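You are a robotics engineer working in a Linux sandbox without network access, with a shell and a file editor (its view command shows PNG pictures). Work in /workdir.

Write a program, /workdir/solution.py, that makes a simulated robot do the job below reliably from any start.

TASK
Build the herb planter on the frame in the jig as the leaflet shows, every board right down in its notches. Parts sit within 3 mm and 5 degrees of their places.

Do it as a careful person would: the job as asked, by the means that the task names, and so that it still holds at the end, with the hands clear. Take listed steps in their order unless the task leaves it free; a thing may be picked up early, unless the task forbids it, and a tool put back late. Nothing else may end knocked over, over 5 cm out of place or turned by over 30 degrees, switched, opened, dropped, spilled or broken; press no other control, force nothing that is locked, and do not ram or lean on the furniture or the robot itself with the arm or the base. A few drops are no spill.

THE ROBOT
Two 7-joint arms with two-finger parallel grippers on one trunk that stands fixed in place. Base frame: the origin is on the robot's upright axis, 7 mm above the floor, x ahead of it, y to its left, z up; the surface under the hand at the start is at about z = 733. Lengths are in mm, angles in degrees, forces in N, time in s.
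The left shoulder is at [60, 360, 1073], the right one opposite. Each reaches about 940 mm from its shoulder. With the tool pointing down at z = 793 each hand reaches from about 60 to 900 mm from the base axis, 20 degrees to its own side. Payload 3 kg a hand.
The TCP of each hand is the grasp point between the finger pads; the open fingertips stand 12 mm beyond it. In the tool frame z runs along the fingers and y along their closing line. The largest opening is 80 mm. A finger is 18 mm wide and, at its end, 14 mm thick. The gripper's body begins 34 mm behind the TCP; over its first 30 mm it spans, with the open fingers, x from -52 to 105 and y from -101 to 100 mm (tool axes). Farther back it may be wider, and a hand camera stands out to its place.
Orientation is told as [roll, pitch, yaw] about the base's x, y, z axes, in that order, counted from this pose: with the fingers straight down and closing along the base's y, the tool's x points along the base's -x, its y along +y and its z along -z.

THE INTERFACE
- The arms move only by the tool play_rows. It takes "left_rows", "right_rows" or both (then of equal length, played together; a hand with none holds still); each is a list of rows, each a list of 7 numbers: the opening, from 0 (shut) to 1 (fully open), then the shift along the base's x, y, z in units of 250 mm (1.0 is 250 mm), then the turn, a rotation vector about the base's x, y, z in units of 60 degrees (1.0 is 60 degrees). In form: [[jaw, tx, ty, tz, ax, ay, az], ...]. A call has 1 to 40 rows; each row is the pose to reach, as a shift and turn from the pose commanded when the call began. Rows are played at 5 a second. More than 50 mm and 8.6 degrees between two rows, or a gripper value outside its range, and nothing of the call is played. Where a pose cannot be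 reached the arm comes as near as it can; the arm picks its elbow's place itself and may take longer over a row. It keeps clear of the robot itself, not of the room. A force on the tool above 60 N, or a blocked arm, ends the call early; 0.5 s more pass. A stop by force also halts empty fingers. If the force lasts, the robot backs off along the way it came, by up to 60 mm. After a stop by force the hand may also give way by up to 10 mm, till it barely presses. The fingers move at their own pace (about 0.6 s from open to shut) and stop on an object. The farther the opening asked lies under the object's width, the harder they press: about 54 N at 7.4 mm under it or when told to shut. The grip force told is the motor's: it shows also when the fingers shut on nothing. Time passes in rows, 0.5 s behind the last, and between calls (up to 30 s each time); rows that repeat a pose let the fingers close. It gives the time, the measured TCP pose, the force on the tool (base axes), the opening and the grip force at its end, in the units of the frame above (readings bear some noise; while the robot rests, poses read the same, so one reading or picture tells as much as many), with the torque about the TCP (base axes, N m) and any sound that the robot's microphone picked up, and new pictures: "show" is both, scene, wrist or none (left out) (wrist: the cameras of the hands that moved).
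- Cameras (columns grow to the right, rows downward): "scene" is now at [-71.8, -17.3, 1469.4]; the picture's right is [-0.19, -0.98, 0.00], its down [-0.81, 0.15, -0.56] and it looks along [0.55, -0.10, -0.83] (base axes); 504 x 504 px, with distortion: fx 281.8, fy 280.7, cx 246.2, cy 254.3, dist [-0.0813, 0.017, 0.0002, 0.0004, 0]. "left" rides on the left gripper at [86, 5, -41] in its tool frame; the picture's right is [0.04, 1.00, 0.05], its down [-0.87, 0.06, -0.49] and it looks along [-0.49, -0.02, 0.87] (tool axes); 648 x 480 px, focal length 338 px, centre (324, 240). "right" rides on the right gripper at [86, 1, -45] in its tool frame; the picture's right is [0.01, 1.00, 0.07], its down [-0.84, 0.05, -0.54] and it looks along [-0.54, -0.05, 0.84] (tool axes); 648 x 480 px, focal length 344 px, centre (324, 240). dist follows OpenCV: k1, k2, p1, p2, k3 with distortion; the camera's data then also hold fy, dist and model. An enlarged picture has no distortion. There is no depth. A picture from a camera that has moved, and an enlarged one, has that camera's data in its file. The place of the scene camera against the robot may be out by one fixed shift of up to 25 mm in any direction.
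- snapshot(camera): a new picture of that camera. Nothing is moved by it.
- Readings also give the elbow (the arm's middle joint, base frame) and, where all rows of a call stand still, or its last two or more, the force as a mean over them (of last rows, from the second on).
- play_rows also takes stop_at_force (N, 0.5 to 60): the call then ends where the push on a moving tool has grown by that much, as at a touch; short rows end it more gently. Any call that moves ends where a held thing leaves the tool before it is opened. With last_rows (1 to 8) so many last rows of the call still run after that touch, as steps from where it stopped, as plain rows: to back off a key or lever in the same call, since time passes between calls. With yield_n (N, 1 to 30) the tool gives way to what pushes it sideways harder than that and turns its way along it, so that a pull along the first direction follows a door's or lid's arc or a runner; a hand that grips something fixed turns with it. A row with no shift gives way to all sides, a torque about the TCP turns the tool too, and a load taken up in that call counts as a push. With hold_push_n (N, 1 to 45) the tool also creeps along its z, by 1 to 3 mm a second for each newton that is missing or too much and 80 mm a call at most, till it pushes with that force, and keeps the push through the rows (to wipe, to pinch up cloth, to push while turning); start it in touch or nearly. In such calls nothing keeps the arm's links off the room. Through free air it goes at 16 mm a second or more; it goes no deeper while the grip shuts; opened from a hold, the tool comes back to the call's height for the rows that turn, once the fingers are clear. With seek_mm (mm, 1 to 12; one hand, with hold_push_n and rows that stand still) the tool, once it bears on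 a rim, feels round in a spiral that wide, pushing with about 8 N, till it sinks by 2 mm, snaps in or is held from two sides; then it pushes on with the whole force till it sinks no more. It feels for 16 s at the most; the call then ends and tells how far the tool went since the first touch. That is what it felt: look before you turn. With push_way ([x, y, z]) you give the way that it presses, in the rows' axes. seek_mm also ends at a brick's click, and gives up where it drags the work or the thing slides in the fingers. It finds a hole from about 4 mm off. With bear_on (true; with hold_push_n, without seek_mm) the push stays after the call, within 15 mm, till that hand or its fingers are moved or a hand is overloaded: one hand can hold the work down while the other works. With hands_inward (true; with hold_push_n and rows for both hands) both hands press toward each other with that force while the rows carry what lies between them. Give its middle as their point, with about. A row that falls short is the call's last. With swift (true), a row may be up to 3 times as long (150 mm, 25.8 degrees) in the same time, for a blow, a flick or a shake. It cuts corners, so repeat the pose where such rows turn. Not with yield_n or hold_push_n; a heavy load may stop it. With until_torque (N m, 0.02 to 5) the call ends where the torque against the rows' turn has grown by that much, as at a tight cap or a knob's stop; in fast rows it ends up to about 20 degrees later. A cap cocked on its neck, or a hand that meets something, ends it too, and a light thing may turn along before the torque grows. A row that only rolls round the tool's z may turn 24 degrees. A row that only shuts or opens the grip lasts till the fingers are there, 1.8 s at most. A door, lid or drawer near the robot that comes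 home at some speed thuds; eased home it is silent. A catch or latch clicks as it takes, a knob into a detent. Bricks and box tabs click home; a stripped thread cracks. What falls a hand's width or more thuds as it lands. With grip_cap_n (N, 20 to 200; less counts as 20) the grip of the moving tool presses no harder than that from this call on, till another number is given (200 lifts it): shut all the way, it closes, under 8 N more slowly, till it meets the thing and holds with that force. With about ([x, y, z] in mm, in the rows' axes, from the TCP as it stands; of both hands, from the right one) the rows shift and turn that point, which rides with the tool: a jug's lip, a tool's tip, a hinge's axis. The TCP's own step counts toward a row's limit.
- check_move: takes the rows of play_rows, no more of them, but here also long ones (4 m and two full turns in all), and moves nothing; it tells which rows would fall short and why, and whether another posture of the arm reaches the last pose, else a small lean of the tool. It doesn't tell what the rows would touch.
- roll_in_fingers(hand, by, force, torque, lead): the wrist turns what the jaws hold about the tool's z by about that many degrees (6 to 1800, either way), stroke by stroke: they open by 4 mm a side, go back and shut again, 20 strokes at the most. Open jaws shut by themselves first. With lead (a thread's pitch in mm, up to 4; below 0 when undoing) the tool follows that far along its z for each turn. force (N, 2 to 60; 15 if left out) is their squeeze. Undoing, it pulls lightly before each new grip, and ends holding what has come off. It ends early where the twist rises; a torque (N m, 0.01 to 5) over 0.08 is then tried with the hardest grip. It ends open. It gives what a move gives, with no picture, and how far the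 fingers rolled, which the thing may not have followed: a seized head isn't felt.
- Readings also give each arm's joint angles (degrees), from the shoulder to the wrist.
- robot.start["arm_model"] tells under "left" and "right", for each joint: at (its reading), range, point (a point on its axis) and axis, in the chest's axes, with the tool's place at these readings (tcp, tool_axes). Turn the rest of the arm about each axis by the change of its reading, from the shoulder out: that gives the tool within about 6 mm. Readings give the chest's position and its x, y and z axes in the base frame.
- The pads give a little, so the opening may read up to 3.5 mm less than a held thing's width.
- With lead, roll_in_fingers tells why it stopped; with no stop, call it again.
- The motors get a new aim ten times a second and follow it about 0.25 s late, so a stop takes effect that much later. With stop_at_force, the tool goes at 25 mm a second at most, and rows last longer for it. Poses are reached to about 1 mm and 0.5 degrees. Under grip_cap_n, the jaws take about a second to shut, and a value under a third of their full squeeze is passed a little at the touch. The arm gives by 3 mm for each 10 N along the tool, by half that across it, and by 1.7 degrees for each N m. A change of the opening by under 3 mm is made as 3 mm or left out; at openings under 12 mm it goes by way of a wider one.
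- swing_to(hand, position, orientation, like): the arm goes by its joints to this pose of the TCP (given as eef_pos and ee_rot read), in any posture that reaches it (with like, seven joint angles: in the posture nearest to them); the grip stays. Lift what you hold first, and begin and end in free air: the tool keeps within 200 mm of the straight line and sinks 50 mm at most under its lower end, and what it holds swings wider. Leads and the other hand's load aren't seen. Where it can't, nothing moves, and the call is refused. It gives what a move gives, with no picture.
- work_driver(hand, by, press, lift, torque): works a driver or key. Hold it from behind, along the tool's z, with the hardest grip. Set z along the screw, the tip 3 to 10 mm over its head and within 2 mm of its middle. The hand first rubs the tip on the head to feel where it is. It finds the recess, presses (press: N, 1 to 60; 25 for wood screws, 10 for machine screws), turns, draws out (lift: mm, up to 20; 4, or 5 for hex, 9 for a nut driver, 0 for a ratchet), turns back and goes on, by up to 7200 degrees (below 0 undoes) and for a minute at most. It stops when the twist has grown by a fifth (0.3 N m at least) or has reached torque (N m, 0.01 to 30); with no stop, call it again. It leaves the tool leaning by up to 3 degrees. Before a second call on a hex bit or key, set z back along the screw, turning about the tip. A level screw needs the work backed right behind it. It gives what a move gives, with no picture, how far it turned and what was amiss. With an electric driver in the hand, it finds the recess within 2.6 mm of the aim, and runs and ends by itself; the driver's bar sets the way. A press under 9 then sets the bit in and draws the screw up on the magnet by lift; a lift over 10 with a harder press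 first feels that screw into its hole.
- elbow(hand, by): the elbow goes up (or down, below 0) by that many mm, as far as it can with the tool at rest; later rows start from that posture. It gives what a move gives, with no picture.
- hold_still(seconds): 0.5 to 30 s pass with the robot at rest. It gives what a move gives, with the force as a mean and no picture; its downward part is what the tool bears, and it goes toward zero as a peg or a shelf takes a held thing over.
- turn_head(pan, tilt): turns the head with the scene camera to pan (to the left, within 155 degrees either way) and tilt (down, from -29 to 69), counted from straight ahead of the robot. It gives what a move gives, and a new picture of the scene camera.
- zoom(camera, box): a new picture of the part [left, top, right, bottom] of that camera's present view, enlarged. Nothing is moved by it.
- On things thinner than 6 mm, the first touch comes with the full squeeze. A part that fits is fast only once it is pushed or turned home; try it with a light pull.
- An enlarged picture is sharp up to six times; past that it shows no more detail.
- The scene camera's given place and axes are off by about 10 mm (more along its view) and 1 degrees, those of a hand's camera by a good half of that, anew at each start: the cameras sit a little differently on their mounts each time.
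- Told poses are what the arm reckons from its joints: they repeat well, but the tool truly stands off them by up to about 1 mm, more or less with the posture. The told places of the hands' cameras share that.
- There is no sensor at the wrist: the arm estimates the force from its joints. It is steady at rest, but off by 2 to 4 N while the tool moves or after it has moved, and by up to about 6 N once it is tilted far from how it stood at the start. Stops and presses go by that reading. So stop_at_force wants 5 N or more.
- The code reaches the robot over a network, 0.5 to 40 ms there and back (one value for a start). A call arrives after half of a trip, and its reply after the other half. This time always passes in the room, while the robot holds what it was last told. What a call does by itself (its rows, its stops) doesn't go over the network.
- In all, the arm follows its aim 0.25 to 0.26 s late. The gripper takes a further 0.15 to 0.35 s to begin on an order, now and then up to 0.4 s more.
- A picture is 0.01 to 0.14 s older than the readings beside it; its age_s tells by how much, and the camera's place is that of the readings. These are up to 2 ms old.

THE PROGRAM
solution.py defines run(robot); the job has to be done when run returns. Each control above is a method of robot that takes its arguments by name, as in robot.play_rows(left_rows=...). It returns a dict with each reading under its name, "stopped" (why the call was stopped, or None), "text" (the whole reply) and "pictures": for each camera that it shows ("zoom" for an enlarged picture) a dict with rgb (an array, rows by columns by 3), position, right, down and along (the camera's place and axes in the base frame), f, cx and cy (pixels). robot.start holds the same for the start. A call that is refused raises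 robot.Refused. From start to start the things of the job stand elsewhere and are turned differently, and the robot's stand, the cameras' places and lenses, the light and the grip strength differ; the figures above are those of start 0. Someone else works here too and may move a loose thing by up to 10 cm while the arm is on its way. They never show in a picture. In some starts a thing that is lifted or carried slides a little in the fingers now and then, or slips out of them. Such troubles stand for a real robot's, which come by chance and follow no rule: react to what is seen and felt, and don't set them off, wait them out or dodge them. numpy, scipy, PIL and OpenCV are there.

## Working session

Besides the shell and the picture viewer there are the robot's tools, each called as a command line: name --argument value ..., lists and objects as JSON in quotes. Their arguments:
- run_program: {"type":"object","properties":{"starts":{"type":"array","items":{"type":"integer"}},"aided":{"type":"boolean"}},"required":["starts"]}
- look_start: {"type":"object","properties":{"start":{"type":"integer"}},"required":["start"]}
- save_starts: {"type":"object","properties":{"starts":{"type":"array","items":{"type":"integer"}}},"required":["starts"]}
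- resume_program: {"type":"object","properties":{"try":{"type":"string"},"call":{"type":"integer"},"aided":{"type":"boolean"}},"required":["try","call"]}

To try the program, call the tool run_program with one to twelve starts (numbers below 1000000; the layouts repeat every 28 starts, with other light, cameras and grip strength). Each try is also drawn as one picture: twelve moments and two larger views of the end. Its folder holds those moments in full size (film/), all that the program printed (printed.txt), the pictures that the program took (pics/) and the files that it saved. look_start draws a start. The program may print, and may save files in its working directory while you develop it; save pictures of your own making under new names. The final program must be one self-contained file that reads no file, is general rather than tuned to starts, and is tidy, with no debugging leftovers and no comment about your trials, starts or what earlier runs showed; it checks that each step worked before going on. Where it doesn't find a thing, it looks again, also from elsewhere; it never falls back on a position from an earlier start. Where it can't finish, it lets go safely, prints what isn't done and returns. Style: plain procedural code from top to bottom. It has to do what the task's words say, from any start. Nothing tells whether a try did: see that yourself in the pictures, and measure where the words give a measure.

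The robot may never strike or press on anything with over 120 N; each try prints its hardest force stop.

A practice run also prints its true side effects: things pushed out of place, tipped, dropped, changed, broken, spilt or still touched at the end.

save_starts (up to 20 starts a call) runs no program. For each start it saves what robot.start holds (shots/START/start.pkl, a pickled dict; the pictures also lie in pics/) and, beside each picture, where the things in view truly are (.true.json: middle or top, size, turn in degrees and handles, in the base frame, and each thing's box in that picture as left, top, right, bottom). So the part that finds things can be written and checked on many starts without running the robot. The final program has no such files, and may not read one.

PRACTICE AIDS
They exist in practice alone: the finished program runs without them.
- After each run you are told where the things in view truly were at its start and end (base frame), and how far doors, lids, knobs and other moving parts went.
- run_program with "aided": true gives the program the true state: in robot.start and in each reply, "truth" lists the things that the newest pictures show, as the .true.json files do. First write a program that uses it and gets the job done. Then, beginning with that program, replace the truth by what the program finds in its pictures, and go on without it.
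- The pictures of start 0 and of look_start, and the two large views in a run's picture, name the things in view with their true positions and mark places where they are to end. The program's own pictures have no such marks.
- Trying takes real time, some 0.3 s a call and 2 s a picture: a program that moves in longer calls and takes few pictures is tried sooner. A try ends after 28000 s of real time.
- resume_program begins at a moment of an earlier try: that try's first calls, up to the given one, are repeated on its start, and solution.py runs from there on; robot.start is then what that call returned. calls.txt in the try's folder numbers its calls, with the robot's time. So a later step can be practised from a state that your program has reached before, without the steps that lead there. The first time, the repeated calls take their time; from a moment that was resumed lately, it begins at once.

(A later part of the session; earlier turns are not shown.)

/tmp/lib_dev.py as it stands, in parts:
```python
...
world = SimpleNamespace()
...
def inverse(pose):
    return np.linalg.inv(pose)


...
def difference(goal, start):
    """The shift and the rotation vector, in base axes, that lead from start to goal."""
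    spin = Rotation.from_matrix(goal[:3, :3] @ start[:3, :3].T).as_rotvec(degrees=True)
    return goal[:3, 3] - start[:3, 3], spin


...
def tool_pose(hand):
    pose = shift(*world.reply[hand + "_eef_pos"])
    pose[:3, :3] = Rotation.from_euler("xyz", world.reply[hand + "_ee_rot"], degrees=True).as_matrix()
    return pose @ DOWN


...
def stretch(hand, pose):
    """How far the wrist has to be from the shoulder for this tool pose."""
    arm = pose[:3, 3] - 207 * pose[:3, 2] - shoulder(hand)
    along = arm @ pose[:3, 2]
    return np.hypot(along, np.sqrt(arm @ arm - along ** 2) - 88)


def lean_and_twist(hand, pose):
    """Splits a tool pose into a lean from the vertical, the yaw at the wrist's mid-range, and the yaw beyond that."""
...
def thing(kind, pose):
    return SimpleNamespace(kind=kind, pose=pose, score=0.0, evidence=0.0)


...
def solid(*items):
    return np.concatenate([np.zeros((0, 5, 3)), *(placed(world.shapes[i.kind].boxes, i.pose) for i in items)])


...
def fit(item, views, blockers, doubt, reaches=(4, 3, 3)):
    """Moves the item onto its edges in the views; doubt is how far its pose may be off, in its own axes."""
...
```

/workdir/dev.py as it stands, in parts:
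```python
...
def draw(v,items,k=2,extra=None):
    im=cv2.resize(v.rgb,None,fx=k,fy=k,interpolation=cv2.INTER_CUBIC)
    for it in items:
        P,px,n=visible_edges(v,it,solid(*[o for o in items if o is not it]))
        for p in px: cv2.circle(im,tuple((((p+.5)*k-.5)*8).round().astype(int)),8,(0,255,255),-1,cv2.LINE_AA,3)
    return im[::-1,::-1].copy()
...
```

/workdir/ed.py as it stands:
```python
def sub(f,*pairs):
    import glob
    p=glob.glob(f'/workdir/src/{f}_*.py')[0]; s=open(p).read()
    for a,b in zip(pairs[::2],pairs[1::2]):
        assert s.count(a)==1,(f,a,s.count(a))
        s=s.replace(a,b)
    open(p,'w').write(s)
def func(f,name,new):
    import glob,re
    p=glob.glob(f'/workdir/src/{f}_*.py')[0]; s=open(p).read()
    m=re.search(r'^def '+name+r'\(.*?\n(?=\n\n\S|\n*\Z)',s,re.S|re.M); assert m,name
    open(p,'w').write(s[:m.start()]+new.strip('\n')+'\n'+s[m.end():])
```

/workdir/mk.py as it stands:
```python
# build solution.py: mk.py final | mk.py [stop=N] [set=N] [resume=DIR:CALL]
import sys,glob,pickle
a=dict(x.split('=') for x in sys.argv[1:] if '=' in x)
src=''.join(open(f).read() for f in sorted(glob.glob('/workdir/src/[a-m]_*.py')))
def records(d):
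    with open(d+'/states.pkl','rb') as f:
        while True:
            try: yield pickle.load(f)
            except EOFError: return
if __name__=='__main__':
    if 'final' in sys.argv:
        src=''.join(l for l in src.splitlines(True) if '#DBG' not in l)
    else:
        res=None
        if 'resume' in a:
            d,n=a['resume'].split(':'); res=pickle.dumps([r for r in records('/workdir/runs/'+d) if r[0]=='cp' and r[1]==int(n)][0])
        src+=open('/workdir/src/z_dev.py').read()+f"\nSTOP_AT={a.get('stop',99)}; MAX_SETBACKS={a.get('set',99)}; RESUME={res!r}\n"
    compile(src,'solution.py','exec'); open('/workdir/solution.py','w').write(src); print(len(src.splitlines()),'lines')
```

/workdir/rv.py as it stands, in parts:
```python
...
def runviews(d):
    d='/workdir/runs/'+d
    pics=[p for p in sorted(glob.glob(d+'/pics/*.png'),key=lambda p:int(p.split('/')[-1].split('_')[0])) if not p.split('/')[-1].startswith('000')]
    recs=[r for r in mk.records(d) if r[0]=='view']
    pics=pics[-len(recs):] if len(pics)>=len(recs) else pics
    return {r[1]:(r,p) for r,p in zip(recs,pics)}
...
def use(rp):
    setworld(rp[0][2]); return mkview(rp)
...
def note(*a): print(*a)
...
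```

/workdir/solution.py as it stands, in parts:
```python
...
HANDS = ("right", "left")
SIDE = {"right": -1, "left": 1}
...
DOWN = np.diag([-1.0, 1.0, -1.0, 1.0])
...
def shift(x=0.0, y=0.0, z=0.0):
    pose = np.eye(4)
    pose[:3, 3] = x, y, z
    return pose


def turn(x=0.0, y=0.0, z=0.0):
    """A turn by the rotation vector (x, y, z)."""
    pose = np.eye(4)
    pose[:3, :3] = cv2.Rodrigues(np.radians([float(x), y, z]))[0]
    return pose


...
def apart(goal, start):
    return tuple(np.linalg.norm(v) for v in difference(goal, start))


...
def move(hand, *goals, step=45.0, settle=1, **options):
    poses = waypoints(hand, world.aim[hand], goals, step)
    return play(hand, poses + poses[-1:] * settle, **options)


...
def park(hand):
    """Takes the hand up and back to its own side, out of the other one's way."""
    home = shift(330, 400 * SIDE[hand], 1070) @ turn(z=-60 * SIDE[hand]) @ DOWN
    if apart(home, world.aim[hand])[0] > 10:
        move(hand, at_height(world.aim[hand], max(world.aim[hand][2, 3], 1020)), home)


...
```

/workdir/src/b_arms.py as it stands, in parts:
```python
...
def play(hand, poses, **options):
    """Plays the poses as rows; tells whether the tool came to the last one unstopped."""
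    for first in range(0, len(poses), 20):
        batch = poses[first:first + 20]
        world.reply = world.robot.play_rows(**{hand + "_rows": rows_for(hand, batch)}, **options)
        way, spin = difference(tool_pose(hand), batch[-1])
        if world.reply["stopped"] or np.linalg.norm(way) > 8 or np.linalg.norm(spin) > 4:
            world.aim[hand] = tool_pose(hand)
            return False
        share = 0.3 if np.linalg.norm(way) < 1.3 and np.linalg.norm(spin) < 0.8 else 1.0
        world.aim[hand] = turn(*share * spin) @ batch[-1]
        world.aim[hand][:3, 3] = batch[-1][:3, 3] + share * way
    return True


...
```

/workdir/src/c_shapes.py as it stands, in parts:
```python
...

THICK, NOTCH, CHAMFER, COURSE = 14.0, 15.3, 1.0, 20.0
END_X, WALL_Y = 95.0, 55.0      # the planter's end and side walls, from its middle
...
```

```bash
cd /workdir && python - <<'E'
from ed import *
sub('c',"= 14.0, 15.3, 1.0, 20.0","= 14.0, 15.2, 1.5, 20.0")
E
cat > t16.py <<'E'
from rv import *
ims=[]
for run in ('011_start0','011_start1','011_start2'):
    R=runviews(run); cs=list(R); n=0
    for a,b in zip(cs,cs[1:]):
        h=R[b][0][3]['hand']; H=R[b][0][2]['held'][h]; A=R[a][0][2]['held'][h]
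        if H and not A and abs(H.pose[1,1])>.9 and n<9 and R[a][0][3]['hand']==h and H.kind in('long','short'):
            v=use(R[b]); n+=1; held=H; seen=thing(held.kind,v.tool@held.pose)
            t=min(v.truth,key=lambda t:np.linalg.norm(t['centre']-seen.pose[:3,3])); e=t['centre']-seen.pose[:3,3]
            fit(seen,[v],solid(),.5+2*np.array([1,0,1,0,1,0]),reaches=(12,8,5,4,3))
            d=np.concatenate(difference(inverse(v.tool@held.pose)@seen.pose,np.eye(4))); s=np.sign(held.pose[0,0])
            print(run,b,h,held.kind,d*[s,s,1,s,s,1],round(seen.score,2),'truth',e,t['tilt'],t['foot_top_z'][1]-t['foot_top_z'][0])
            if held.kind=='short': ims.append(draw(v,[seen],2)[:,450:850])
Image.fromarray(np.hstack(ims[:2]+ims[-2:])).save('/tmp/v.png')
E
python t16.py
```

```text
011_start0 112 right long [-0.47  0.15  0.53 -0.15  0.72 -0.03] 0.69 truth [0.03 0.81 0.44] 0 42.0
011_start0 128 right long [ 0.37 -0.01  0.55 -0.18  0.66  0.19] 0.73 truth [0.41 0.12 0.29] 0 43.0
011_start0 154 right short [1.34 0.31 0.99 0.11 0.11 0.13] 0.73 truth [-1.69  0.67  1.05] 0 42.0
011_start0 169 right short [-0.19  0.29  1.24  0.09  0.12  0.11] 0.73 truth [-0.41  0.73  1.31] 0 42.0
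011_start0 202 right long [-0.3   0.14  1.14 -0.28  0.23  0.02] 0.72 truth [-0.25  1.25  0.38] 0 43.0
011_start0 218 right long [ 0.2   0.05  2.23 -0.07  0.29  0.22] 0.74 truth [-0.79  0.38  1.36] 0 44.0
011_start0 233 right short [ 1.64  0.33  0.68  0.14 -0.23  0.08] 0.61 truth [-1.33  0.98  0.96] 0 43.0
011_start0 272 left short [-0.24 -0.01 -3.78  0.01  3.69  0.01] 0.72 truth [-1.44 -0.7  -2.48] 20 59.0
011_start0 387 left short [-0.05 -0.03 -1.87  0.01  1.64 -0.04] 0.66 truth [ 0.48 -0.11 -0.78] 178 47.0
011_start1 218 right long [-0.22 -0.29 -0.72  0.1  -1.34  0.22] 0.65 truth [-0.01  0.78 -3.08] 3 56.0
011_start1 259 right long [ 0.37  0.32 -0.98  0.03 -0.36 -0.16] 0.71 truth [-0.02  1.56  1.07] 0 44.0
011_start1 274 right long [-0.26 -0.12  0.89 -0.02  1.38 -0.  ] 0.68 truth [-0.81  1.2   0.13] 0 44.0
011_start1 310 right short [-0.64  0.13 -0.54  0.05 -0.53 -0.33] 0.71 truth [0.38 1.03 0.5 ] 0 43.0
011_start1 325 right short [-0.42  0.02 -0.25 -0.08 -0.37 -0.15] 0.65 truth [0.37 1.62 0.8 ] 0 42.0
011_start1 340 right long [-0.22 -0.03  1.06 -0.15  0.92 -0.07] 0.64 truth [-0.82  1.14  0.28] 0 43.0
011_start1 393 right long [-0.51 -0.13  1.97 -0.21  0.96 -0.05] 0.63 truth [-0.38  1.47  1.21] 0 43.0
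011_start1 444 left long [-0.71 -0.01 -0.6  -0.22 -0.65  0.19] 0.69 truth [-0.4  -0.08  0.63] 0 42.0
011_start1 460 right short [-0.39  0.06 -0.31 -0.04 -0.4  -0.14] 0.71 truth [0.36 1.66 1.01] 0 43.0
011_start2 237 right long [-0.05  0.21  1.14 -0.3   1.68 -0.38] 0.71 truth [-0.17  0.25  0.08] 1 39.0
```

```bash
cd /workdir && python - <<'E'
from ed import *
sub('b',"""            world.aim[hand] = tool_pose(hand)
            return False""","""            if not world.reply['stopped']: note('SHORT',way,spin,world.reply[hand+'_joint angles'],'stretch',stretch(hand,batch[-1]),lean_and_twist(hand,batch[-1]),world.reply['text'].split('time:')[0]) #DBG
            world.aim[hand] = tool_pose(hand)
            return False""")
E
grep checkpoint runs/011_start0/log.txt | cut -c1-120; python - <<'E'
import pickle,sys
sys.path.insert(0,'/workdir')
import mk
r=[r for r in mk.records('/workdir/runs/011_start0') if r[0]=='cp'][0]
print(r[4]['arm_model']['right'])
E
python mk.py set=0 resume=011_start0:431
```

```text
  49   69.3 --- checkpoint 0 elbows [-144.2, 466.9, 1304.0] [-148.8, -392.9, 1321.9]
  56   97.4 --- checkpoint 0 elbows [-145.2, 467.1, 1304.1] [355.0, -311.9, 1205.0]
  71  119.4 --- checkpoint 1 elbows [-145.2, 467.1, 1304.1] [282.0, -267.9, 1293.9]
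  86  140.2 --- checkpoint 2 elbows [-145.0, 467.2, 1303.9] [267.9, -276.0, 1310.1]
 101  160.6 --- checkpoint 3 elbows [-145.0, 467.2, 1303.9] [272.1, -312.9, 1317.1]
 119  181.5 --- checkpoint 4 elbows [-145.0, 466.1, 1304.0] [315.1, -301.0, 1269.0]
 135  203.3 --- checkpoint 5 elbows [-145.0, 466.1, 1304.0] [256.0, -305.9, 1329.0]
 146  222.7 --- checkpoint 5 elbows [-145.0, 466.1, 1304.0] [147.2, -187.2, 1335.9]
 161  242.5 --- checkpoint 6 elbows [-145.0, 466.1, 1304.0] [254.0, -137.9, 1213.9]
 176  262.5 --- checkpoint 7 elbows [-145.0, 466.1, 1304.0] [235.0, -109.2, 1188.0]
 190  281.0 --- checkpoint 7 elbows [-145.0, 466.1, 1304.0] [280.1, -167.0, 1216.9]
 209  306.9 --- checkpoint 8 elbows [-145.0, 466.1, 1304.0] [248.0, -125.0, 1199.9]
 225  328.5 --- checkpoint 9 elbows [-145.0, 466.1, 1304.0] [156.7, -103.1, 1250.1]
 240  348.7 --- checkpoint 10 elbows [-145.0, 466.1, 1304.0] [243.0, -150.1, 1243.0]
 252  368.4 --- checkpoint 10 elbows [-145.0, 466.1, 1304.0] [175.0, -266.1, 1363.9]
 317  447.2 --- checkpoint 10 elbows [-87.9, 620.8, 1202.1] [159.9, -327.0, 1382.0]
 369  527.6 --- checkpoint 10 elbows [-104.1, 597.1, 1226.0] [-127.0, -546.9, 1265.1]
 394  572.3 --- checkpoint 11 elbows [327.1, 295.9, 1250.1] [-115.2, -577.0, 1243.0]
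 414  598.7 --- checkpoint 12 elbows [-104.9, 199.0, 1303.9] [331.0, -442.0, 1235.0]
 431  623.8 --- checkpoint 13 elbows [243.1, 98.0, 1138.0] [-86.0, -623.2, 1201.0]
 450  657.3 --- checkpoint 13 elbows [-103.1, 599.0, 1225.0] [-69.1, -641.0, 1177.0]
{'at': [11.17, -20.17, 6.83, 144.05, 2.96, 56.0, 16.09], 'range': [[-164.0, 164.0], [-99.0, 99.0], [-164.0, 164.0], [6.0, 174.0], [-164.0, 164.0], [-33.0, 179.0], [-209.0, 119.0]], 'point': [[60.0, -360.0, 0.0], [60.0, -360.0, 0.0], [-46.9, -381.1, 296.6], [26.6, -356.6, 324.9], [375.8, -252.2, 178.6], [375.8, -252.2, 178.6], [460.4, -227.8, 71.6]], 'axis': [[0.0, 0.0, 1.0], [-0.1937, 0.9811, 0.0], [-0.3383, -0.0668, 0.9386], [-0.3019, 0.9524, -0.041], [0.7971, 0.2286, -0.5589], [-0.2746, 0.9616, 0.0018], [-0.0002, 0.0018, -1.0]], 'slides': [False, False, False, False, False, False, False], 'tcp': [460.4, -227.6, -28.4], 'tool_axes': [[-1.0, 0.0027, 0.0002], [0.0027, 1.0, 0.0018], [-0.0002, 0.0018, -1.0]]}
1397 lines
```

resume_program --try "011_start0" --call 431 --aided true

```text
start 0: the program ran to its end; ended at 658 s after 19 calls; force stops 0; side effects: none; picture: runs/012_start0/film.png
truly, at the start (base frame, mm): floor slat middle [843.0, -562.0, 741.0], turned -6.0 degrees; floor slat middle [803.0, -471.0, 741.0], turned -100.0 degrees; floor slat middle [589.0, -722.0, 741.0], turned -35.0 degrees; long notched board middle [516.0, -618.0, 754.0], turned 177.0 degrees; long notched board middle [658.0, 30.0, 754.0], turned -12.0 degrees; short notched board middle [639.0, -377.0, 740.0], turned -9.0 degrees; short notched board middle [600.0, -431.0, 754.0], turned -13.0 degrees; long notched board middle [668.0, 69.0, 754.0], turned -7.0 degrees; long notched board middle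 [622.0, 119.0, 754.0], turned -6.0 degrees; short notched board middle [442.0, -440.0, 740.0], turned 75.0 degrees; short notched board middle [565.0, -496.0, 754.0], turned -3.0 degrees; long notched board middle [660.0, -15.0, 754.0], turned -5.0 degrees; long notched board middle [603.0, 267.0, 754.0], turned -167.0 degrees; short notched board middle [632.0, -576.0, 754.0], turned -10.0 degrees; short notched board middle [346.0, -146.0, 754.0], turned 74.0 degrees; dowelled strip middle [717.0, 173.0, 751.0], turned 163.0 degrees
truly, at the end (base frame, mm): floor slat middle [645.0, -207.0, 763.0], turned -6.0 degrees; floor slat middle [652.0, -144.0, 763.0], turned 174.0 degrees; floor slat middle [639.0, -271.0, 763.0], turned -6.0 degrees; long notched board middle [703.0, -213.0, 848.0], turned -96.0 degrees; long notched board middle [587.0, -201.0, 764.0], turned -96.0 degrees; short notched board middle [656.0, -108.0, 827.0], turned -6.0 degrees; short notched board middle [634.0, -307.0, 785.0], turned -6.0 degrees; long notched board middle [703.0, -214.0, 806.0], turned -96.0 degrees; long notched board middle [587.0, -201.0, 806.0], turned -96.0 degrees; short notched board middle [437.0, 378.0, 754.0], turned 174.0 degrees; short notched board middle [656.0, -108.0, 785.0], turned -6.0 degrees; long notched board middle [703.0, -213.0, 764.0], turned 84.0 degrees; long notched board middle [588.0, -202.0, 848.0], turned 84.0 degrees; short notched board middle [412.0, -425.0, 754.0], turned 114.0 degrees; short notched board middle [635.0, -307.0, 827.0], turned -6.0 degrees; dowelled strip middle [717.0, 173.0, 751.0], turned 163.0 degrees
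```

```bash
cd /workdir && cat runs/012_start0/log.txt | cut -c1-700; sed -n 428,445p runs/012_start0/calls.txt; head -3 runs/012_start0/calls.txt; ls *.py
```

```text
 431    0.0 --- checkpoint 13 elbows [243.0, 98.0, 1137.9] [-86.0, -622.9, 1201.1]
 432    0.0 PICK right short 2 [ 631.78 -576.96  752.7 ] grip [-1.78  0.   16.11] jaw 30.78 cost 1.63 True
 433  626.0 SHORT [ 260.5 -564.8  -83.1] [ 20.29   4.28 -35.81] [-121.0, -68.2, 142.0, 26.7, 18.3, 102.2, -55.1] stretch 275.36 (array([0., 0.]), np.float64(-36.57303097851933), np.float64(-23.42696902148066)) 
 435  628.9 confirm short [-0.29  1.49 -0.    0.    0.    0.08] 0.75 False
 437  632.0 feel [ 0.09  0.05  0.22  0.1  -0.02 -0.07] [2.8, 1.6, 0.7] None
 438  633.5 grip 14.2 14.78 54.0 [2.7, 0.3, 0.7]
 440  635.7 SHORT [ 259.8 -563.4  -72.2] [ 20.34   4.08 -35.85] [-123.7, -69.1, 146.7, 21.5, 14.5, 104.9, -54.0] stretch 275.36 (array([0., 0.]), np.float64(-36.57303097851934), np.float64(-23.42696902148066)) 
 441  639.7 SHORT [ -0.52 -12.57  -0.88] [ 0.26 -0.22 -0.26] [118.3, -84.9, -82.4, 105.7, -75.1, 101.8, 52.3] stretch 534.63 (array([0.01, 9.99]), np.float64(49.59686085424082), np.float64(-55.69189530070007)) 
 441  639.7 SETBACK the right hand was stopped: out of reach
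 442  640.6 SHORT [ 257.7 -562.8  -60.5] [ 20.24   4.06 -35.85] [-122.0, -65.7, 147.0, 26.6, 13.3, 103.5, -54.6] stretch 275.36 (array([0., 0.]), np.float64(-36.57303097851933), np.float64(-23.42696902148066)) 
 443  640.6 in hand [-0.06  0.05 -1.18 -0.28 -0.53  0.04] 0.79
 443  640.6 SET DOWN [ 409.85 -422.92  770.01]
 447  653.1 feel [ 0.55  1.12  1.39 -0.07 -0.15  0.2 ] [0.3, -0.7, 5.8] None
 450  658.5 --- checkpoint 13 elbows [-104.0, 595.9, 1228.0] [-73.0, -638.9, 1178.0]
 450  658.5 END 13
428 620.4 s play_rows
429 622.1 s play_rows
430 623.8 s play_rows
431 623.8 s snapshot
432 624.0 s check_move
433 626.0 s play_rows
434 628.9 s play_rows
435 628.9 s snapshot
436 629.9 s play_rows
437 632.0 s play_rows
438 633.5 s play_rows
439 634.8 s play_rows
440 635.7 s play_rows
441 639.7 s play_rows
442 640.6 s play_rows
443 640.6 s snapshot
444 645.5 s play_rows
445 650.1 s play_rows
1 2.5 s play_rows
2 5.0 s play_rows
3 7.5 s play_rows
dev.py
ed.py
mk.py
mont.py
rv.py
solution.py
t1.py
t10.py
t11.py
t12.py
t13.py
t14.py
t15.py
t16.py
t2.py
t3.py
t4.py
t5.py
t6.py
t7.py
t8.py
t9.py
```

```bash
cd /workdir && python mk.py final >/dev/null && cat >> solution.py <<'E'

def run(robot):
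    np.set_printoptions(precision=1,suppress=True,linewidth=200)
    f=open('log.txt','w')
    world.robot, world.reply = robot, robot.start
    world.aim = {hand: tool_pose(hand) for hand in HANDS}
    world.jaw = {hand: 80.0 for hand in HANDS}
    park('left'); h='right'
    def P(x,y,z,yaw,pitch,roll=0): return shift(x,y,z)@turn(z=yaw)@turn(x=roll)@turn(y=pitch)@DOWN
    for g in [P(330,-400,1070,60,0),P(650,-200,900,-96,20),P(600,-700,900,140,20),P(350,-400,900,-60,10),P(660,50,900,190,20),P(460,0,930,180,0,45),P(460,0,930,0,10,-45),P(330,-400,1070,60,0),P(870,-300,830,-25,40),P(850,-483,830,-39,40),P(330,-400,1070,60,0)]:
        ok=move(h,g); j=world.reply[h+'_joint angles']; t=world.reply['time']
        print(ok,np.array(j),world.reply[h+'_elbow'],file=f)
        _,middle,twist=lean_and_twist(h,tool_pose(h))
        like=[middle+45*SIDE[h],j[1],0,j[3],0,j[5],-45-twist]
        a=tool_pose(h)
        try:
            world.reply=robot.swing_to(hand=h,position=world.reply[h+'_eef_pos'],orientation=world.reply[h+'_ee_rot'],like=[float(x) for x in like])
            print('   like',np.array(like),'\n   got ',np.array(world.reply[h+'_joint angles']),world.reply[h+'_elbow'],round(world.reply['time']-t,1),np.array(apart(a,tool_pose(h))),world.reply['stopped'],repr(world.reply['text'][:150]),file=f)
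            world.aim[h]=tool_pose(h)
        except robot.Refused as e: print('   refused',e,file=f)
    print(world.reply['text'],robot.start['arm_model']['left']['range'],file=f)
E
```

```text
(no output)
```

run_program --starts '[0]' --aided true

```text
start 0: the program ran to its end; ended at 65 s after 28 calls; force stops 0; side effects: none; picture: runs/013_start0/film.png
truly, at the start (base frame, mm): floor slat middle [843.0, -562.0, 741.0], turned -6.0 degrees; floor slat middle [803.0, -471.0, 741.0], turned -100.0 degrees; floor slat middle [589.0, -722.0, 741.0], turned -35.0 degrees; long notched board middle [516.0, -618.0, 754.0], turned 177.0 degrees; long notched board middle [658.0, 30.0, 754.0], turned -12.0 degrees; short notched board middle [639.0, -377.0, 740.0], turned -9.0 degrees; short notched board middle [600.0, -431.0, 754.0], turned -13.0 degrees; long notched board middle [668.0, 69.0, 754.0], turned -7.0 degrees; long notched board middle [622.0, 119.0, 754.0], turned -6.0 degrees; short notched board middle [442.0, -440.0, 740.0], turned 75.0 degrees; short notched board middle [565.0, -496.0, 754.0], turned -3.0 degrees; long notched board middle [660.0, -15.0, 754.0], turned -5.0 degrees; long notched board middle [603.0, 267.0, 754.0], turned -167.0 degrees; short notched board middle [632.0, -576.0, 754.0], turned -10.0 degrees; short notched board middle [346.0, -146.0, 754.0], turned 74.0 degrees; dowelled strip middle [717.0, 173.0, 751.0], turned 163.0 degrees
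truly, at the end (base frame, mm): floor slat middle [843.0, -562.0, 741.0], turned -6.0 degrees; floor slat middle [803.0, -471.0, 741.0], turned -100.0 degrees; floor slat middle [589.0, -722.0, 741.0], turned -35.0 degrees; long notched board middle [516.0, -618.0, 754.0], turned 177.0 degrees; long notched board middle [658.0, 30.0, 754.0], turned -12.0 degrees; short notched board middle [639.0, -377.0, 740.0], turned -9.0 degrees; short notched board middle [600.0, -431.0, 754.0], turned -13.0 degrees; long notched board middle [668.0, 69.0, 754.0], turned -7.0 degrees; long notched board middle [622.0, 119.0, 754.0], turned -6.0 degrees; short notched board middle [442.0, -440.0, 740.0], turned 75.0 degrees; short notched board middle [565.0, -496.0, 754.0], turned -3.0 degrees; long notched board middle [660.0, -15.0, 754.0], turned -5.0 degrees; long notched board middle [603.0, 267.0, 754.0], turned -167.0 degrees; short notched board middle [632.0, -576.0, 754.0], turned -10.0 degrees; short notched board middle [346.0, -146.0, 754.0], turned 74.0 degrees; dowelled strip middle [717.0, 173.0, 751.0], turned 163.0 degrees
```

```bash
cd /workdir && cat runs/013_start0/log.txt | cut -c1-300
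```

```text
True [ 10.9 -55.8 -17.2 162.6 -14.9  72.4 -54.6] [-148.9, -424.9, 1316.1]
   like [ -8.3 -55.8   0.  162.6   0.   72.4 -68.5] 
   got  [ -7.3 -53.6  -0.9 163.1  -0.9  70.3 -67.6] [-144.1, -334.9, 1326.9] 1.3 [0.1 0.2] None 'time: 6.1\nleft_eef_pos: [330.0, 399.6, 1069.5]\nleft_ee_rot: [0.1, 0.1, -60.0]\nleft_wrist_force: [0.8, 0.6, -0.8]\nleft_moment: [0.16, 0.17, 0.16]\nleft_'
True [-10.7  23.7  23.7 118.3  16.9  34.9  93. ] [259.0, -364.1, 1332.2]
   like [  8.8  23.7   0.  118.3   0.   34.9 104.6] 
   got  [ -7.8  23.3  20.7 118.2  19.   35.3  91.6] [258.1, -358.0, 1332.8] 0.9 [0.2 0. ] None 'time: 12.2\nleft_eef_pos: [330.0, 399.7, 1069.4]\nleft_ee_rot: [0.0, 0.1, -60.0]\nleft_wrist_force: [0.5, 0.7, -0.3]\nleft_moment: [0.04, 0.26, 0.04]\nleft'
True [ -63.7   26.7   30.2  119.8  -41.1   21.1 -141.8] [188.1, -525.7, 1322.9]
   like [ -31.2   26.7    0.   119.8    0.    21.1 -171.1] 
   got  [ -28.5   22.6   -3.8  122.2   -5.5   15.7 -166.5] [231.1, -458.8, 1332.9] 1.9 [0.7 0.2] None 'time: 21.3\nleft_eef_pos: [329.9, 399.5, 1069.5]\nleft_ee_rot: [0.1, 0.1, -60.0]\nleft_wrist_force: [-0.2, 0.9, 0.6]\nleft_moment: [0.13, 0.17, 0.08]\nleft'
True [  6.2 -23.9 -20.5 170.7  -1.1  38.4  48.5] [6.1, -395.1, 1393.1]
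   like [-13.2 -23.9   0.  170.7   0.   38.4  46.6] 
   got  [ -7.2 -22.7  -4.  170.5   9.7  38.9  41. ] [14.0, -359.9, 1396.1] 1.2 [0.4 0.1] None 'time: 28.9\nleft_eef_pos: [330.0, 399.6, 1069.5]\nleft_ee_rot: [0.0, 0.1, -60.0]\nleft_wrist_force: [1.1, 0.0, 0.2]\nleft_moment: [0.1, 0.23, 0.08]\nleft_g'
True [  12.8   38.8   25.3   97.3  -42.4   34.6 -126.5] [302.0, -268.9, 1273.0]
   like [  36.9   38.8    0.    97.3    0.    34.6 -153.1] 
   got  [  41.2   35.5   -6.9   99.6  -10.    27.7 -145.8] [255.0, -203.2, 1283.0] 1.6 [0.3 0.3] None 'time: 38.1\nleft_eef_pos: [329.8, 399.6, 1069.5]\nleft_ee_rot: [0.0, 0.1, -60.0]\nleft_wrist_force: [-0.5, 0.8, 0.6]\nleft_moment: [-0.02, -0.13, 0.01]\nle'
True [  63.8   29.8  -13.9  100.4  -21.    87.1 -122.3] [178.1, -165.9, 1306.9]
   like [  51.8   29.8    0.   100.4    0.    87.1 -128. ] 
   got  [  63.7   29.8  -13.9  100.4  -21.    87.1 -122.3] [178.1, -165.9, 1306.9] 0.7 [0.3 0.1] None 'time: 41.0\nleft_eef_pos: [329.9, 399.5, 1069.5]\nleft_ee_rot: [0.0, 0.1, -60.0]\nleft_wrist_force: [-0.5, 0.9, -0.1]\nleft_moment: [-0.01, -0.02, -0.04]\n'
True [ 75.   37.1 -31.3  93.8  -5.   93.1  48.3] [165.0, -133.0, 1283.0]
   like [49.2 37.1  0.  93.8  0.  93.1 53.4] 
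   got  [ 55.   33.2  -6.7  93.3 -16.2  95.3  56.9] [206.1, -168.1, 1293.0] 1.4 [0.4 0.3] None 'time: 49.0\nleft_eef_pos: [329.9, 399.4, 1069.5]\nleft_ee_rot: [0.0, 0.1, -60.0]\nleft_wrist_force: [0.7, 0.5, 0.6]\nleft_moment: [0.0, 0.0, -0.09]\nleft_g'
True [ 36.6 -67.1 -37.4 160.7 -34.3  82.8 -35.2] [-122.9, -559.1, 1255.9]
   like [ -8.3 -67.1   0.  160.7   0.   82.8 -68.4] 
   got  [-20.7 -54.3  11.3 162.9   9.5  71.3 -77.5] [-130.0, -271.0, 1323.2] 2.3 [0.3 0.3] None 'time: 54.2\nleft_eef_pos: [330.1, 399.5, 1069.5]\nleft_ee_rot: [0.1, 0.1, -60.0]\nleft_wrist_force: [0.4, 1.3, 0.6]\nleft_moment: [-0.15, 0.25, 0.02]\nleft'
False [ -4.1  74.4  22.6  25.9 -15.5 111.9  12.4] [386.2, -351.8, 1084.9]
   like [  2.   74.4   0.   25.9   0.  111.9   7.9] 
   got  [ -3.7  75.3  22.3  24.  -15.4 112.7  12.1] [385.9, -349.1, 1079.0] 1.1 [0.5 0. ] None 'time: 58.6\nleft_eef_pos: [330.0, 399.5, 1069.5]\nleft_ee_rot: [0.0, 0.1, -60.0]\nleft_wrist_force: [0.5, 2.0, -0.2]\nleft_moment: [-0.12, 0.28, 0.03]\nlef'
False [ -3.9  75.2  22.3  24.4 -15.2 112.4  12.5] [386.1, -350.9, 1080.0]
   like [  1.8  75.2   0.   24.4   0.  112.4   8.2] 
   got  [ -3.9  73.   19.5  28.1 -12.4 110.7  12.3] [385.9, -355.0, 1090.8] 1.1 [0.5 0.1] None 'time: 60.5\nleft_eef_pos: [329.9, 399.5, 1069.5]\nleft_ee_rot: [0.0, 0.1, -60.0]\nleft_wrist_force: [0.4, 2.1, -0.2]\nleft_moment: [-0.13, 0.27, 0.03]\nlef'
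True [-23.1 -54.4  13.1 162.6  11.3  71.7 -79. ] [-126.0, -260.0, 1321.9]
   like [ -8.5 -54.4   0.  162.6   0.   71.7 -68.5] 
   got  [ -7.3 -53.2  -1.1 162.8  -0.8  70.6 -67.7] [-142.0, -336.0, 1328.1] 1.1 [0.1 0.1] None 'time: 65.3\nleft_eef_pos: [329.9, 399.3, 1069.5]\nleft_ee_rot: [0.0, 0.1, -60.0]\nleft_wrist_force: [0.7, 0.9, -1.6]\nleft_moment: [-0.05, 0.22, -0.15]\nle'
time: 65.3
left_eef_pos: [329.9, 399.3, 1069.5]
left_ee_rot: [0.0, 0.1, -60.0]
left_wrist_force: [0.7, 0.9, -1.6]
left_moment: [-0.05, 0.22, -0.15]
left_gripper_width: 80.0
left_gripper_force: 0.0
left_joint angles: [13.1, -56.2, -19.1, 162.5, -16.6, 73.0, -52.7]
left_elbow: [-147.7, 435.9, 1313.0]
right_eef_pos: [330.0, -400.3, 1069.8]
right_ee_rot: [0.3, 0.0, 59.9]
right_wrist_force: [0.6, -0.7, -0.3]
right_moment: [0.06, 0.15, -0.06]
right_gripper_width: 80.0
right_gripper_force: 0.1
right_joint angles: [-7.3, -53.2, -1.1, 162.8, -0.8, 70.6, -67.7]
right_elbow: [-142.0, -336.0, 1328.1]
chest position: [0.0, -0.1, 1073.0]
chest axes: [[1.0, 0.0, 0.0], [0.0, 1.0, 0.0], [0.0, 0.0, 1.0]]
head pan, tilt: [-10.7, 55.8] [[-164.0, 164.0], [-99.0, 99.0], [-164.0, 164.0], [6.0, 174.0], [-164.0, 164.0], [-33.0, 179.0], [-209.0, 119.0]]
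```

```bash
cd /workdir && python - <<'E'
s=open('solution.py').read()
s=s.replace("robot.swing_to(hand=h,position=world.reply[h+'_eef_pos'],orientation=world.reply[h+'_ee_rot'],like=[float(x) for x in like])","robot.elbow(hand=h,by=150)")
s=s.replace("P(870,-300,830,-25,40),P(850,-483,830,-39,40)","P(870,-300,830,155,40),P(850,-483,800,141,40),P(850,-483,830,141,40),P(850,-483,900,141,40),P(400,-483,900,0,20),P(400,-583,900,100,20),P(450,-283,1100,0,25)")
open('solution.py','w').write(s)
E
```

```text
(no output)
```

run_program --starts '[0]' --aided true

```text
start 0: the program ran to its end; ended at 78 s after 38 calls; force stops 0; side effects: none; picture: runs/014_start0/film.png
truly, at the start (base frame, mm): floor slat middle [843.0, -562.0, 741.0], turned -6.0 degrees; floor slat middle [803.0, -471.0, 741.0], turned -100.0 degrees; floor slat middle [589.0, -722.0, 741.0], turned -35.0 degrees; long notched board middle [516.0, -618.0, 754.0], turned 177.0 degrees; long notched board middle [658.0, 30.0, 754.0], turned -12.0 degrees; short notched board middle [639.0, -377.0, 740.0], turned -9.0 degrees; short notched board middle [600.0, -431.0, 754.0], turned -13.0 degrees; long notched board middle [668.0, 69.0, 754.0], turned -7.0 degrees; long notched board middle [622.0, 119.0, 754.0], turned -6.0 degrees; short notched board middle [442.0, -440.0, 740.0], turned 75.0 degrees; short notched board middle [565.0, -496.0, 754.0], turned -3.0 degrees; long notched board middle [660.0, -15.0, 754.0], turned -5.0 degrees; long notched board middle [603.0, 267.0, 754.0], turned -167.0 degrees; short notched board middle [632.0, -576.0, 754.0], turned -10.0 degrees; short notched board middle [346.0, -146.0, 754.0], turned 74.0 degrees; dowelled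 strip middle [717.0, 173.0, 751.0], turned 163.0 degrees
truly, at the end (base frame, mm): floor slat middle [843.0, -562.0, 741.0], turned -6.0 degrees; floor slat middle [803.0, -471.0, 741.0], turned -100.0 degrees; floor slat middle [589.0, -722.0, 741.0], turned -35.0 degrees; long notched board middle [516.0, -618.0, 754.0], turned 177.0 degrees; long notched board middle [658.0, 30.0, 754.0], turned -12.0 degrees; short notched board middle [639.0, -377.0, 740.0], turned -9.0 degrees; short notched board middle [600.0, -431.0, 754.0], turned -13.0 degrees; long notched board middle [668.0, 69.0, 754.0], turned -7.0 degrees; long notched board middle [622.0, 119.0, 754.0], turned -6.0 degrees; short notched board middle [442.0, -440.0, 740.0], turned 75.0 degrees; short notched board middle [565.0, -496.0, 754.0], turned -3.0 degrees; long notched board middle [660.0, -15.0, 754.0], turned -5.0 degrees; long notched board middle [603.0, 267.0, 754.0], turned -167.0 degrees; short notched board middle [632.0, -576.0, 754.0], turned -10.0 degrees; short notched board middle [346.0, -146.0, 754.0], turned 74.0 degrees; dowelled strip middle [717.0, 173.0, 751.0], turned 163.0 degrees
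```

```bash
cd /workdir && grep -v "like\|^left\|^right" runs/014_start0/log.txt | cut -c1-190 | sed 's/time: .*//'
```

```text
True [ 10.8 -55.7 -17.2 162.5 -14.9  72.4 -54.5] [-147.9, -424.8, 1316.1]
   got  [  5.5 -54.6 -12.5 162.7 -10.8  71.4 -58.3] [-147.9, -397.9, 1322.0] 1.0 [0.3 0.1] None '
True [  5.3  22.    7.3 117.8  27.4  37.   86.1] [253.0, -332.0, 1334.9]
   got  [  5.3  22.    7.3 117.8  27.4  37.   86.1] [252.0, -331.8, 1334.9] 0.8 [0. 0.] None '
True [ -53.5   24.4   19.8  121.   -30.7   18.  -148.9] [202.0, -505.0, 1329.0]
   got  [ -53.5   24.4   19.8  121.   -30.7   18.  -148.9] [202.0, -505.0, 1329.0] 0.9 [0.1 0. ] None '
True [-24.3 -23.1  16.3 169.8  22.   40.9  32.9] [23.1, -318.1, 1395.1]
   got  [-24.3 -23.1  16.3 169.8  21.9  41.   32.8] [23.1, -318.1, 1395.1] 0.8 [0.2 0.2] None '
True [   1.3   43.7   39.9   96.2  -55.5   40.3 -120.2] [322.9, -301.1, 1258.1]
   got  [  24.2   36.    11.8   98.8  -29.6   30.2 -133.2] [282.1, -242.0, 1281.0] 1.4 [0.5 0.2] None '
True [  42.7   29.5   10.6   99.7  -30.2   90.9 -116.2] [216.0, -196.0, 1308.0]
   got  [  42.6   29.5   10.6   99.6  -30.2   91.  -116.3] [216.0, -196.0, 1308.0] 0.9 [0.3 0.1] None '
True [ 57.   33.3  -9.   93.5 -15.4  94.8  56.1] [203.1, -164.0, 1291.9]
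   got  [ 57.   33.3  -9.   93.4 -15.4  94.8  56. ] [203.1, -164.0, 1291.9] 0.8 [0.5 0.1] None '
True [ 38.3 -67.9 -38.4 160.3 -35.5  83.9 -33.9] [-118.9, -567.1, 1252.2]
   got  [ -3.  -53.4  -4.9 162.8  -4.3  70.6 -64.3] [-145.0, -356.1, 1327.0] 1.7 [0.8 0.1] None '
True [  5.6  55.7  -2.8  77.8 -57.7  19.3 -99.6] [366.1, -334.1, 1183.2]
   got  [  5.6  55.7  -2.8  77.8 -57.8  19.4 -99.5] [366.1, -334.1, 1183.2] 0.8 [0.7 0.1] None '
True [ -3.5  57.8  -8.4  78.9 -56.5  16.2 -95.4] [369.0, -390.8, 1171.9]
   got  [ -3.5  57.7  -8.4  78.9 -56.6  16.3 -95.4] [368.8, -391.0, 1173.0] 0.9 [0.5 0.1] None '
True [ -4.1  53.8  -7.2  81.6 -55.8  17.4 -97.4] [362.0, -392.1, 1194.1]
   got  [ -4.1  53.8  -7.1  81.5 -55.8  17.5 -97.4] [362.0, -392.1, 1194.1] 0.8 [0.1 0. ] None '
True [  -6.3   45.8   -3.3   85.2  -52.5   22.  -104.1] [342.0, -396.1, 1234.0]
   got  [  -6.2   45.8   -3.3   85.2  -52.5   22.  -104. ] [342.0, -396.1, 1234.0] 0.8 [0.4 0.1] None '
True [ -2.6  -4.  -15.  149.4  -8.7  54.  -11.2] [117.0, -384.2, 1394.2]
   got  [ -2.6  -4.  -15.  149.4  -8.8  54.1 -11.2] [116.0, -384.1, 1394.0] 0.8 [0.3 0.1] None '
True [-10.   -7.6 -25.3 158.7 -52.8  21.8 -87.2] [86.0, -399.9, 1396.1]
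   got  [-10.   -7.6 -25.3 158.7 -52.8  21.9 -87. ] [86.0, -399.9, 1396.1] 0.9 [0.2 0.1] None '
True [  4.9 -11.6   4.2 124.7   4.1  91.5   8. ] [76.1, -353.1, 1399.1]
   got  [  4.9 -11.6   4.2 124.8   4.1  91.5   7.9] [76.1, -353.1, 1399.1] 0.8 [0.4 0.1] None '
True [  9.5 -55.3 -16.2 162.4 -13.7  72.3 -55.6] [-147.9, -417.8, 1318.1]
   got  [  3.3 -54.  -10.7 162.5  -9.   71.3 -60.1] [-147.1, -387.0, 1323.9] 0.9 [0.4 0.1] None '

chest position: [0.0, -0.2, 1073.0]
chest axes: [[1.0, 0.0, 0.0], [0.0, 1.0, 0.0002], [0.0, -0.0002, 1.0]]
head pan, tilt: [-10.7, 55.8] [[-164.0, 164.0], [-99.0, 99.0], [-164.0, 164.0], [6.0, 174.0], [-164.0, 164.0], [-33.0, 179.0], [-209.0, 119.0]]
```

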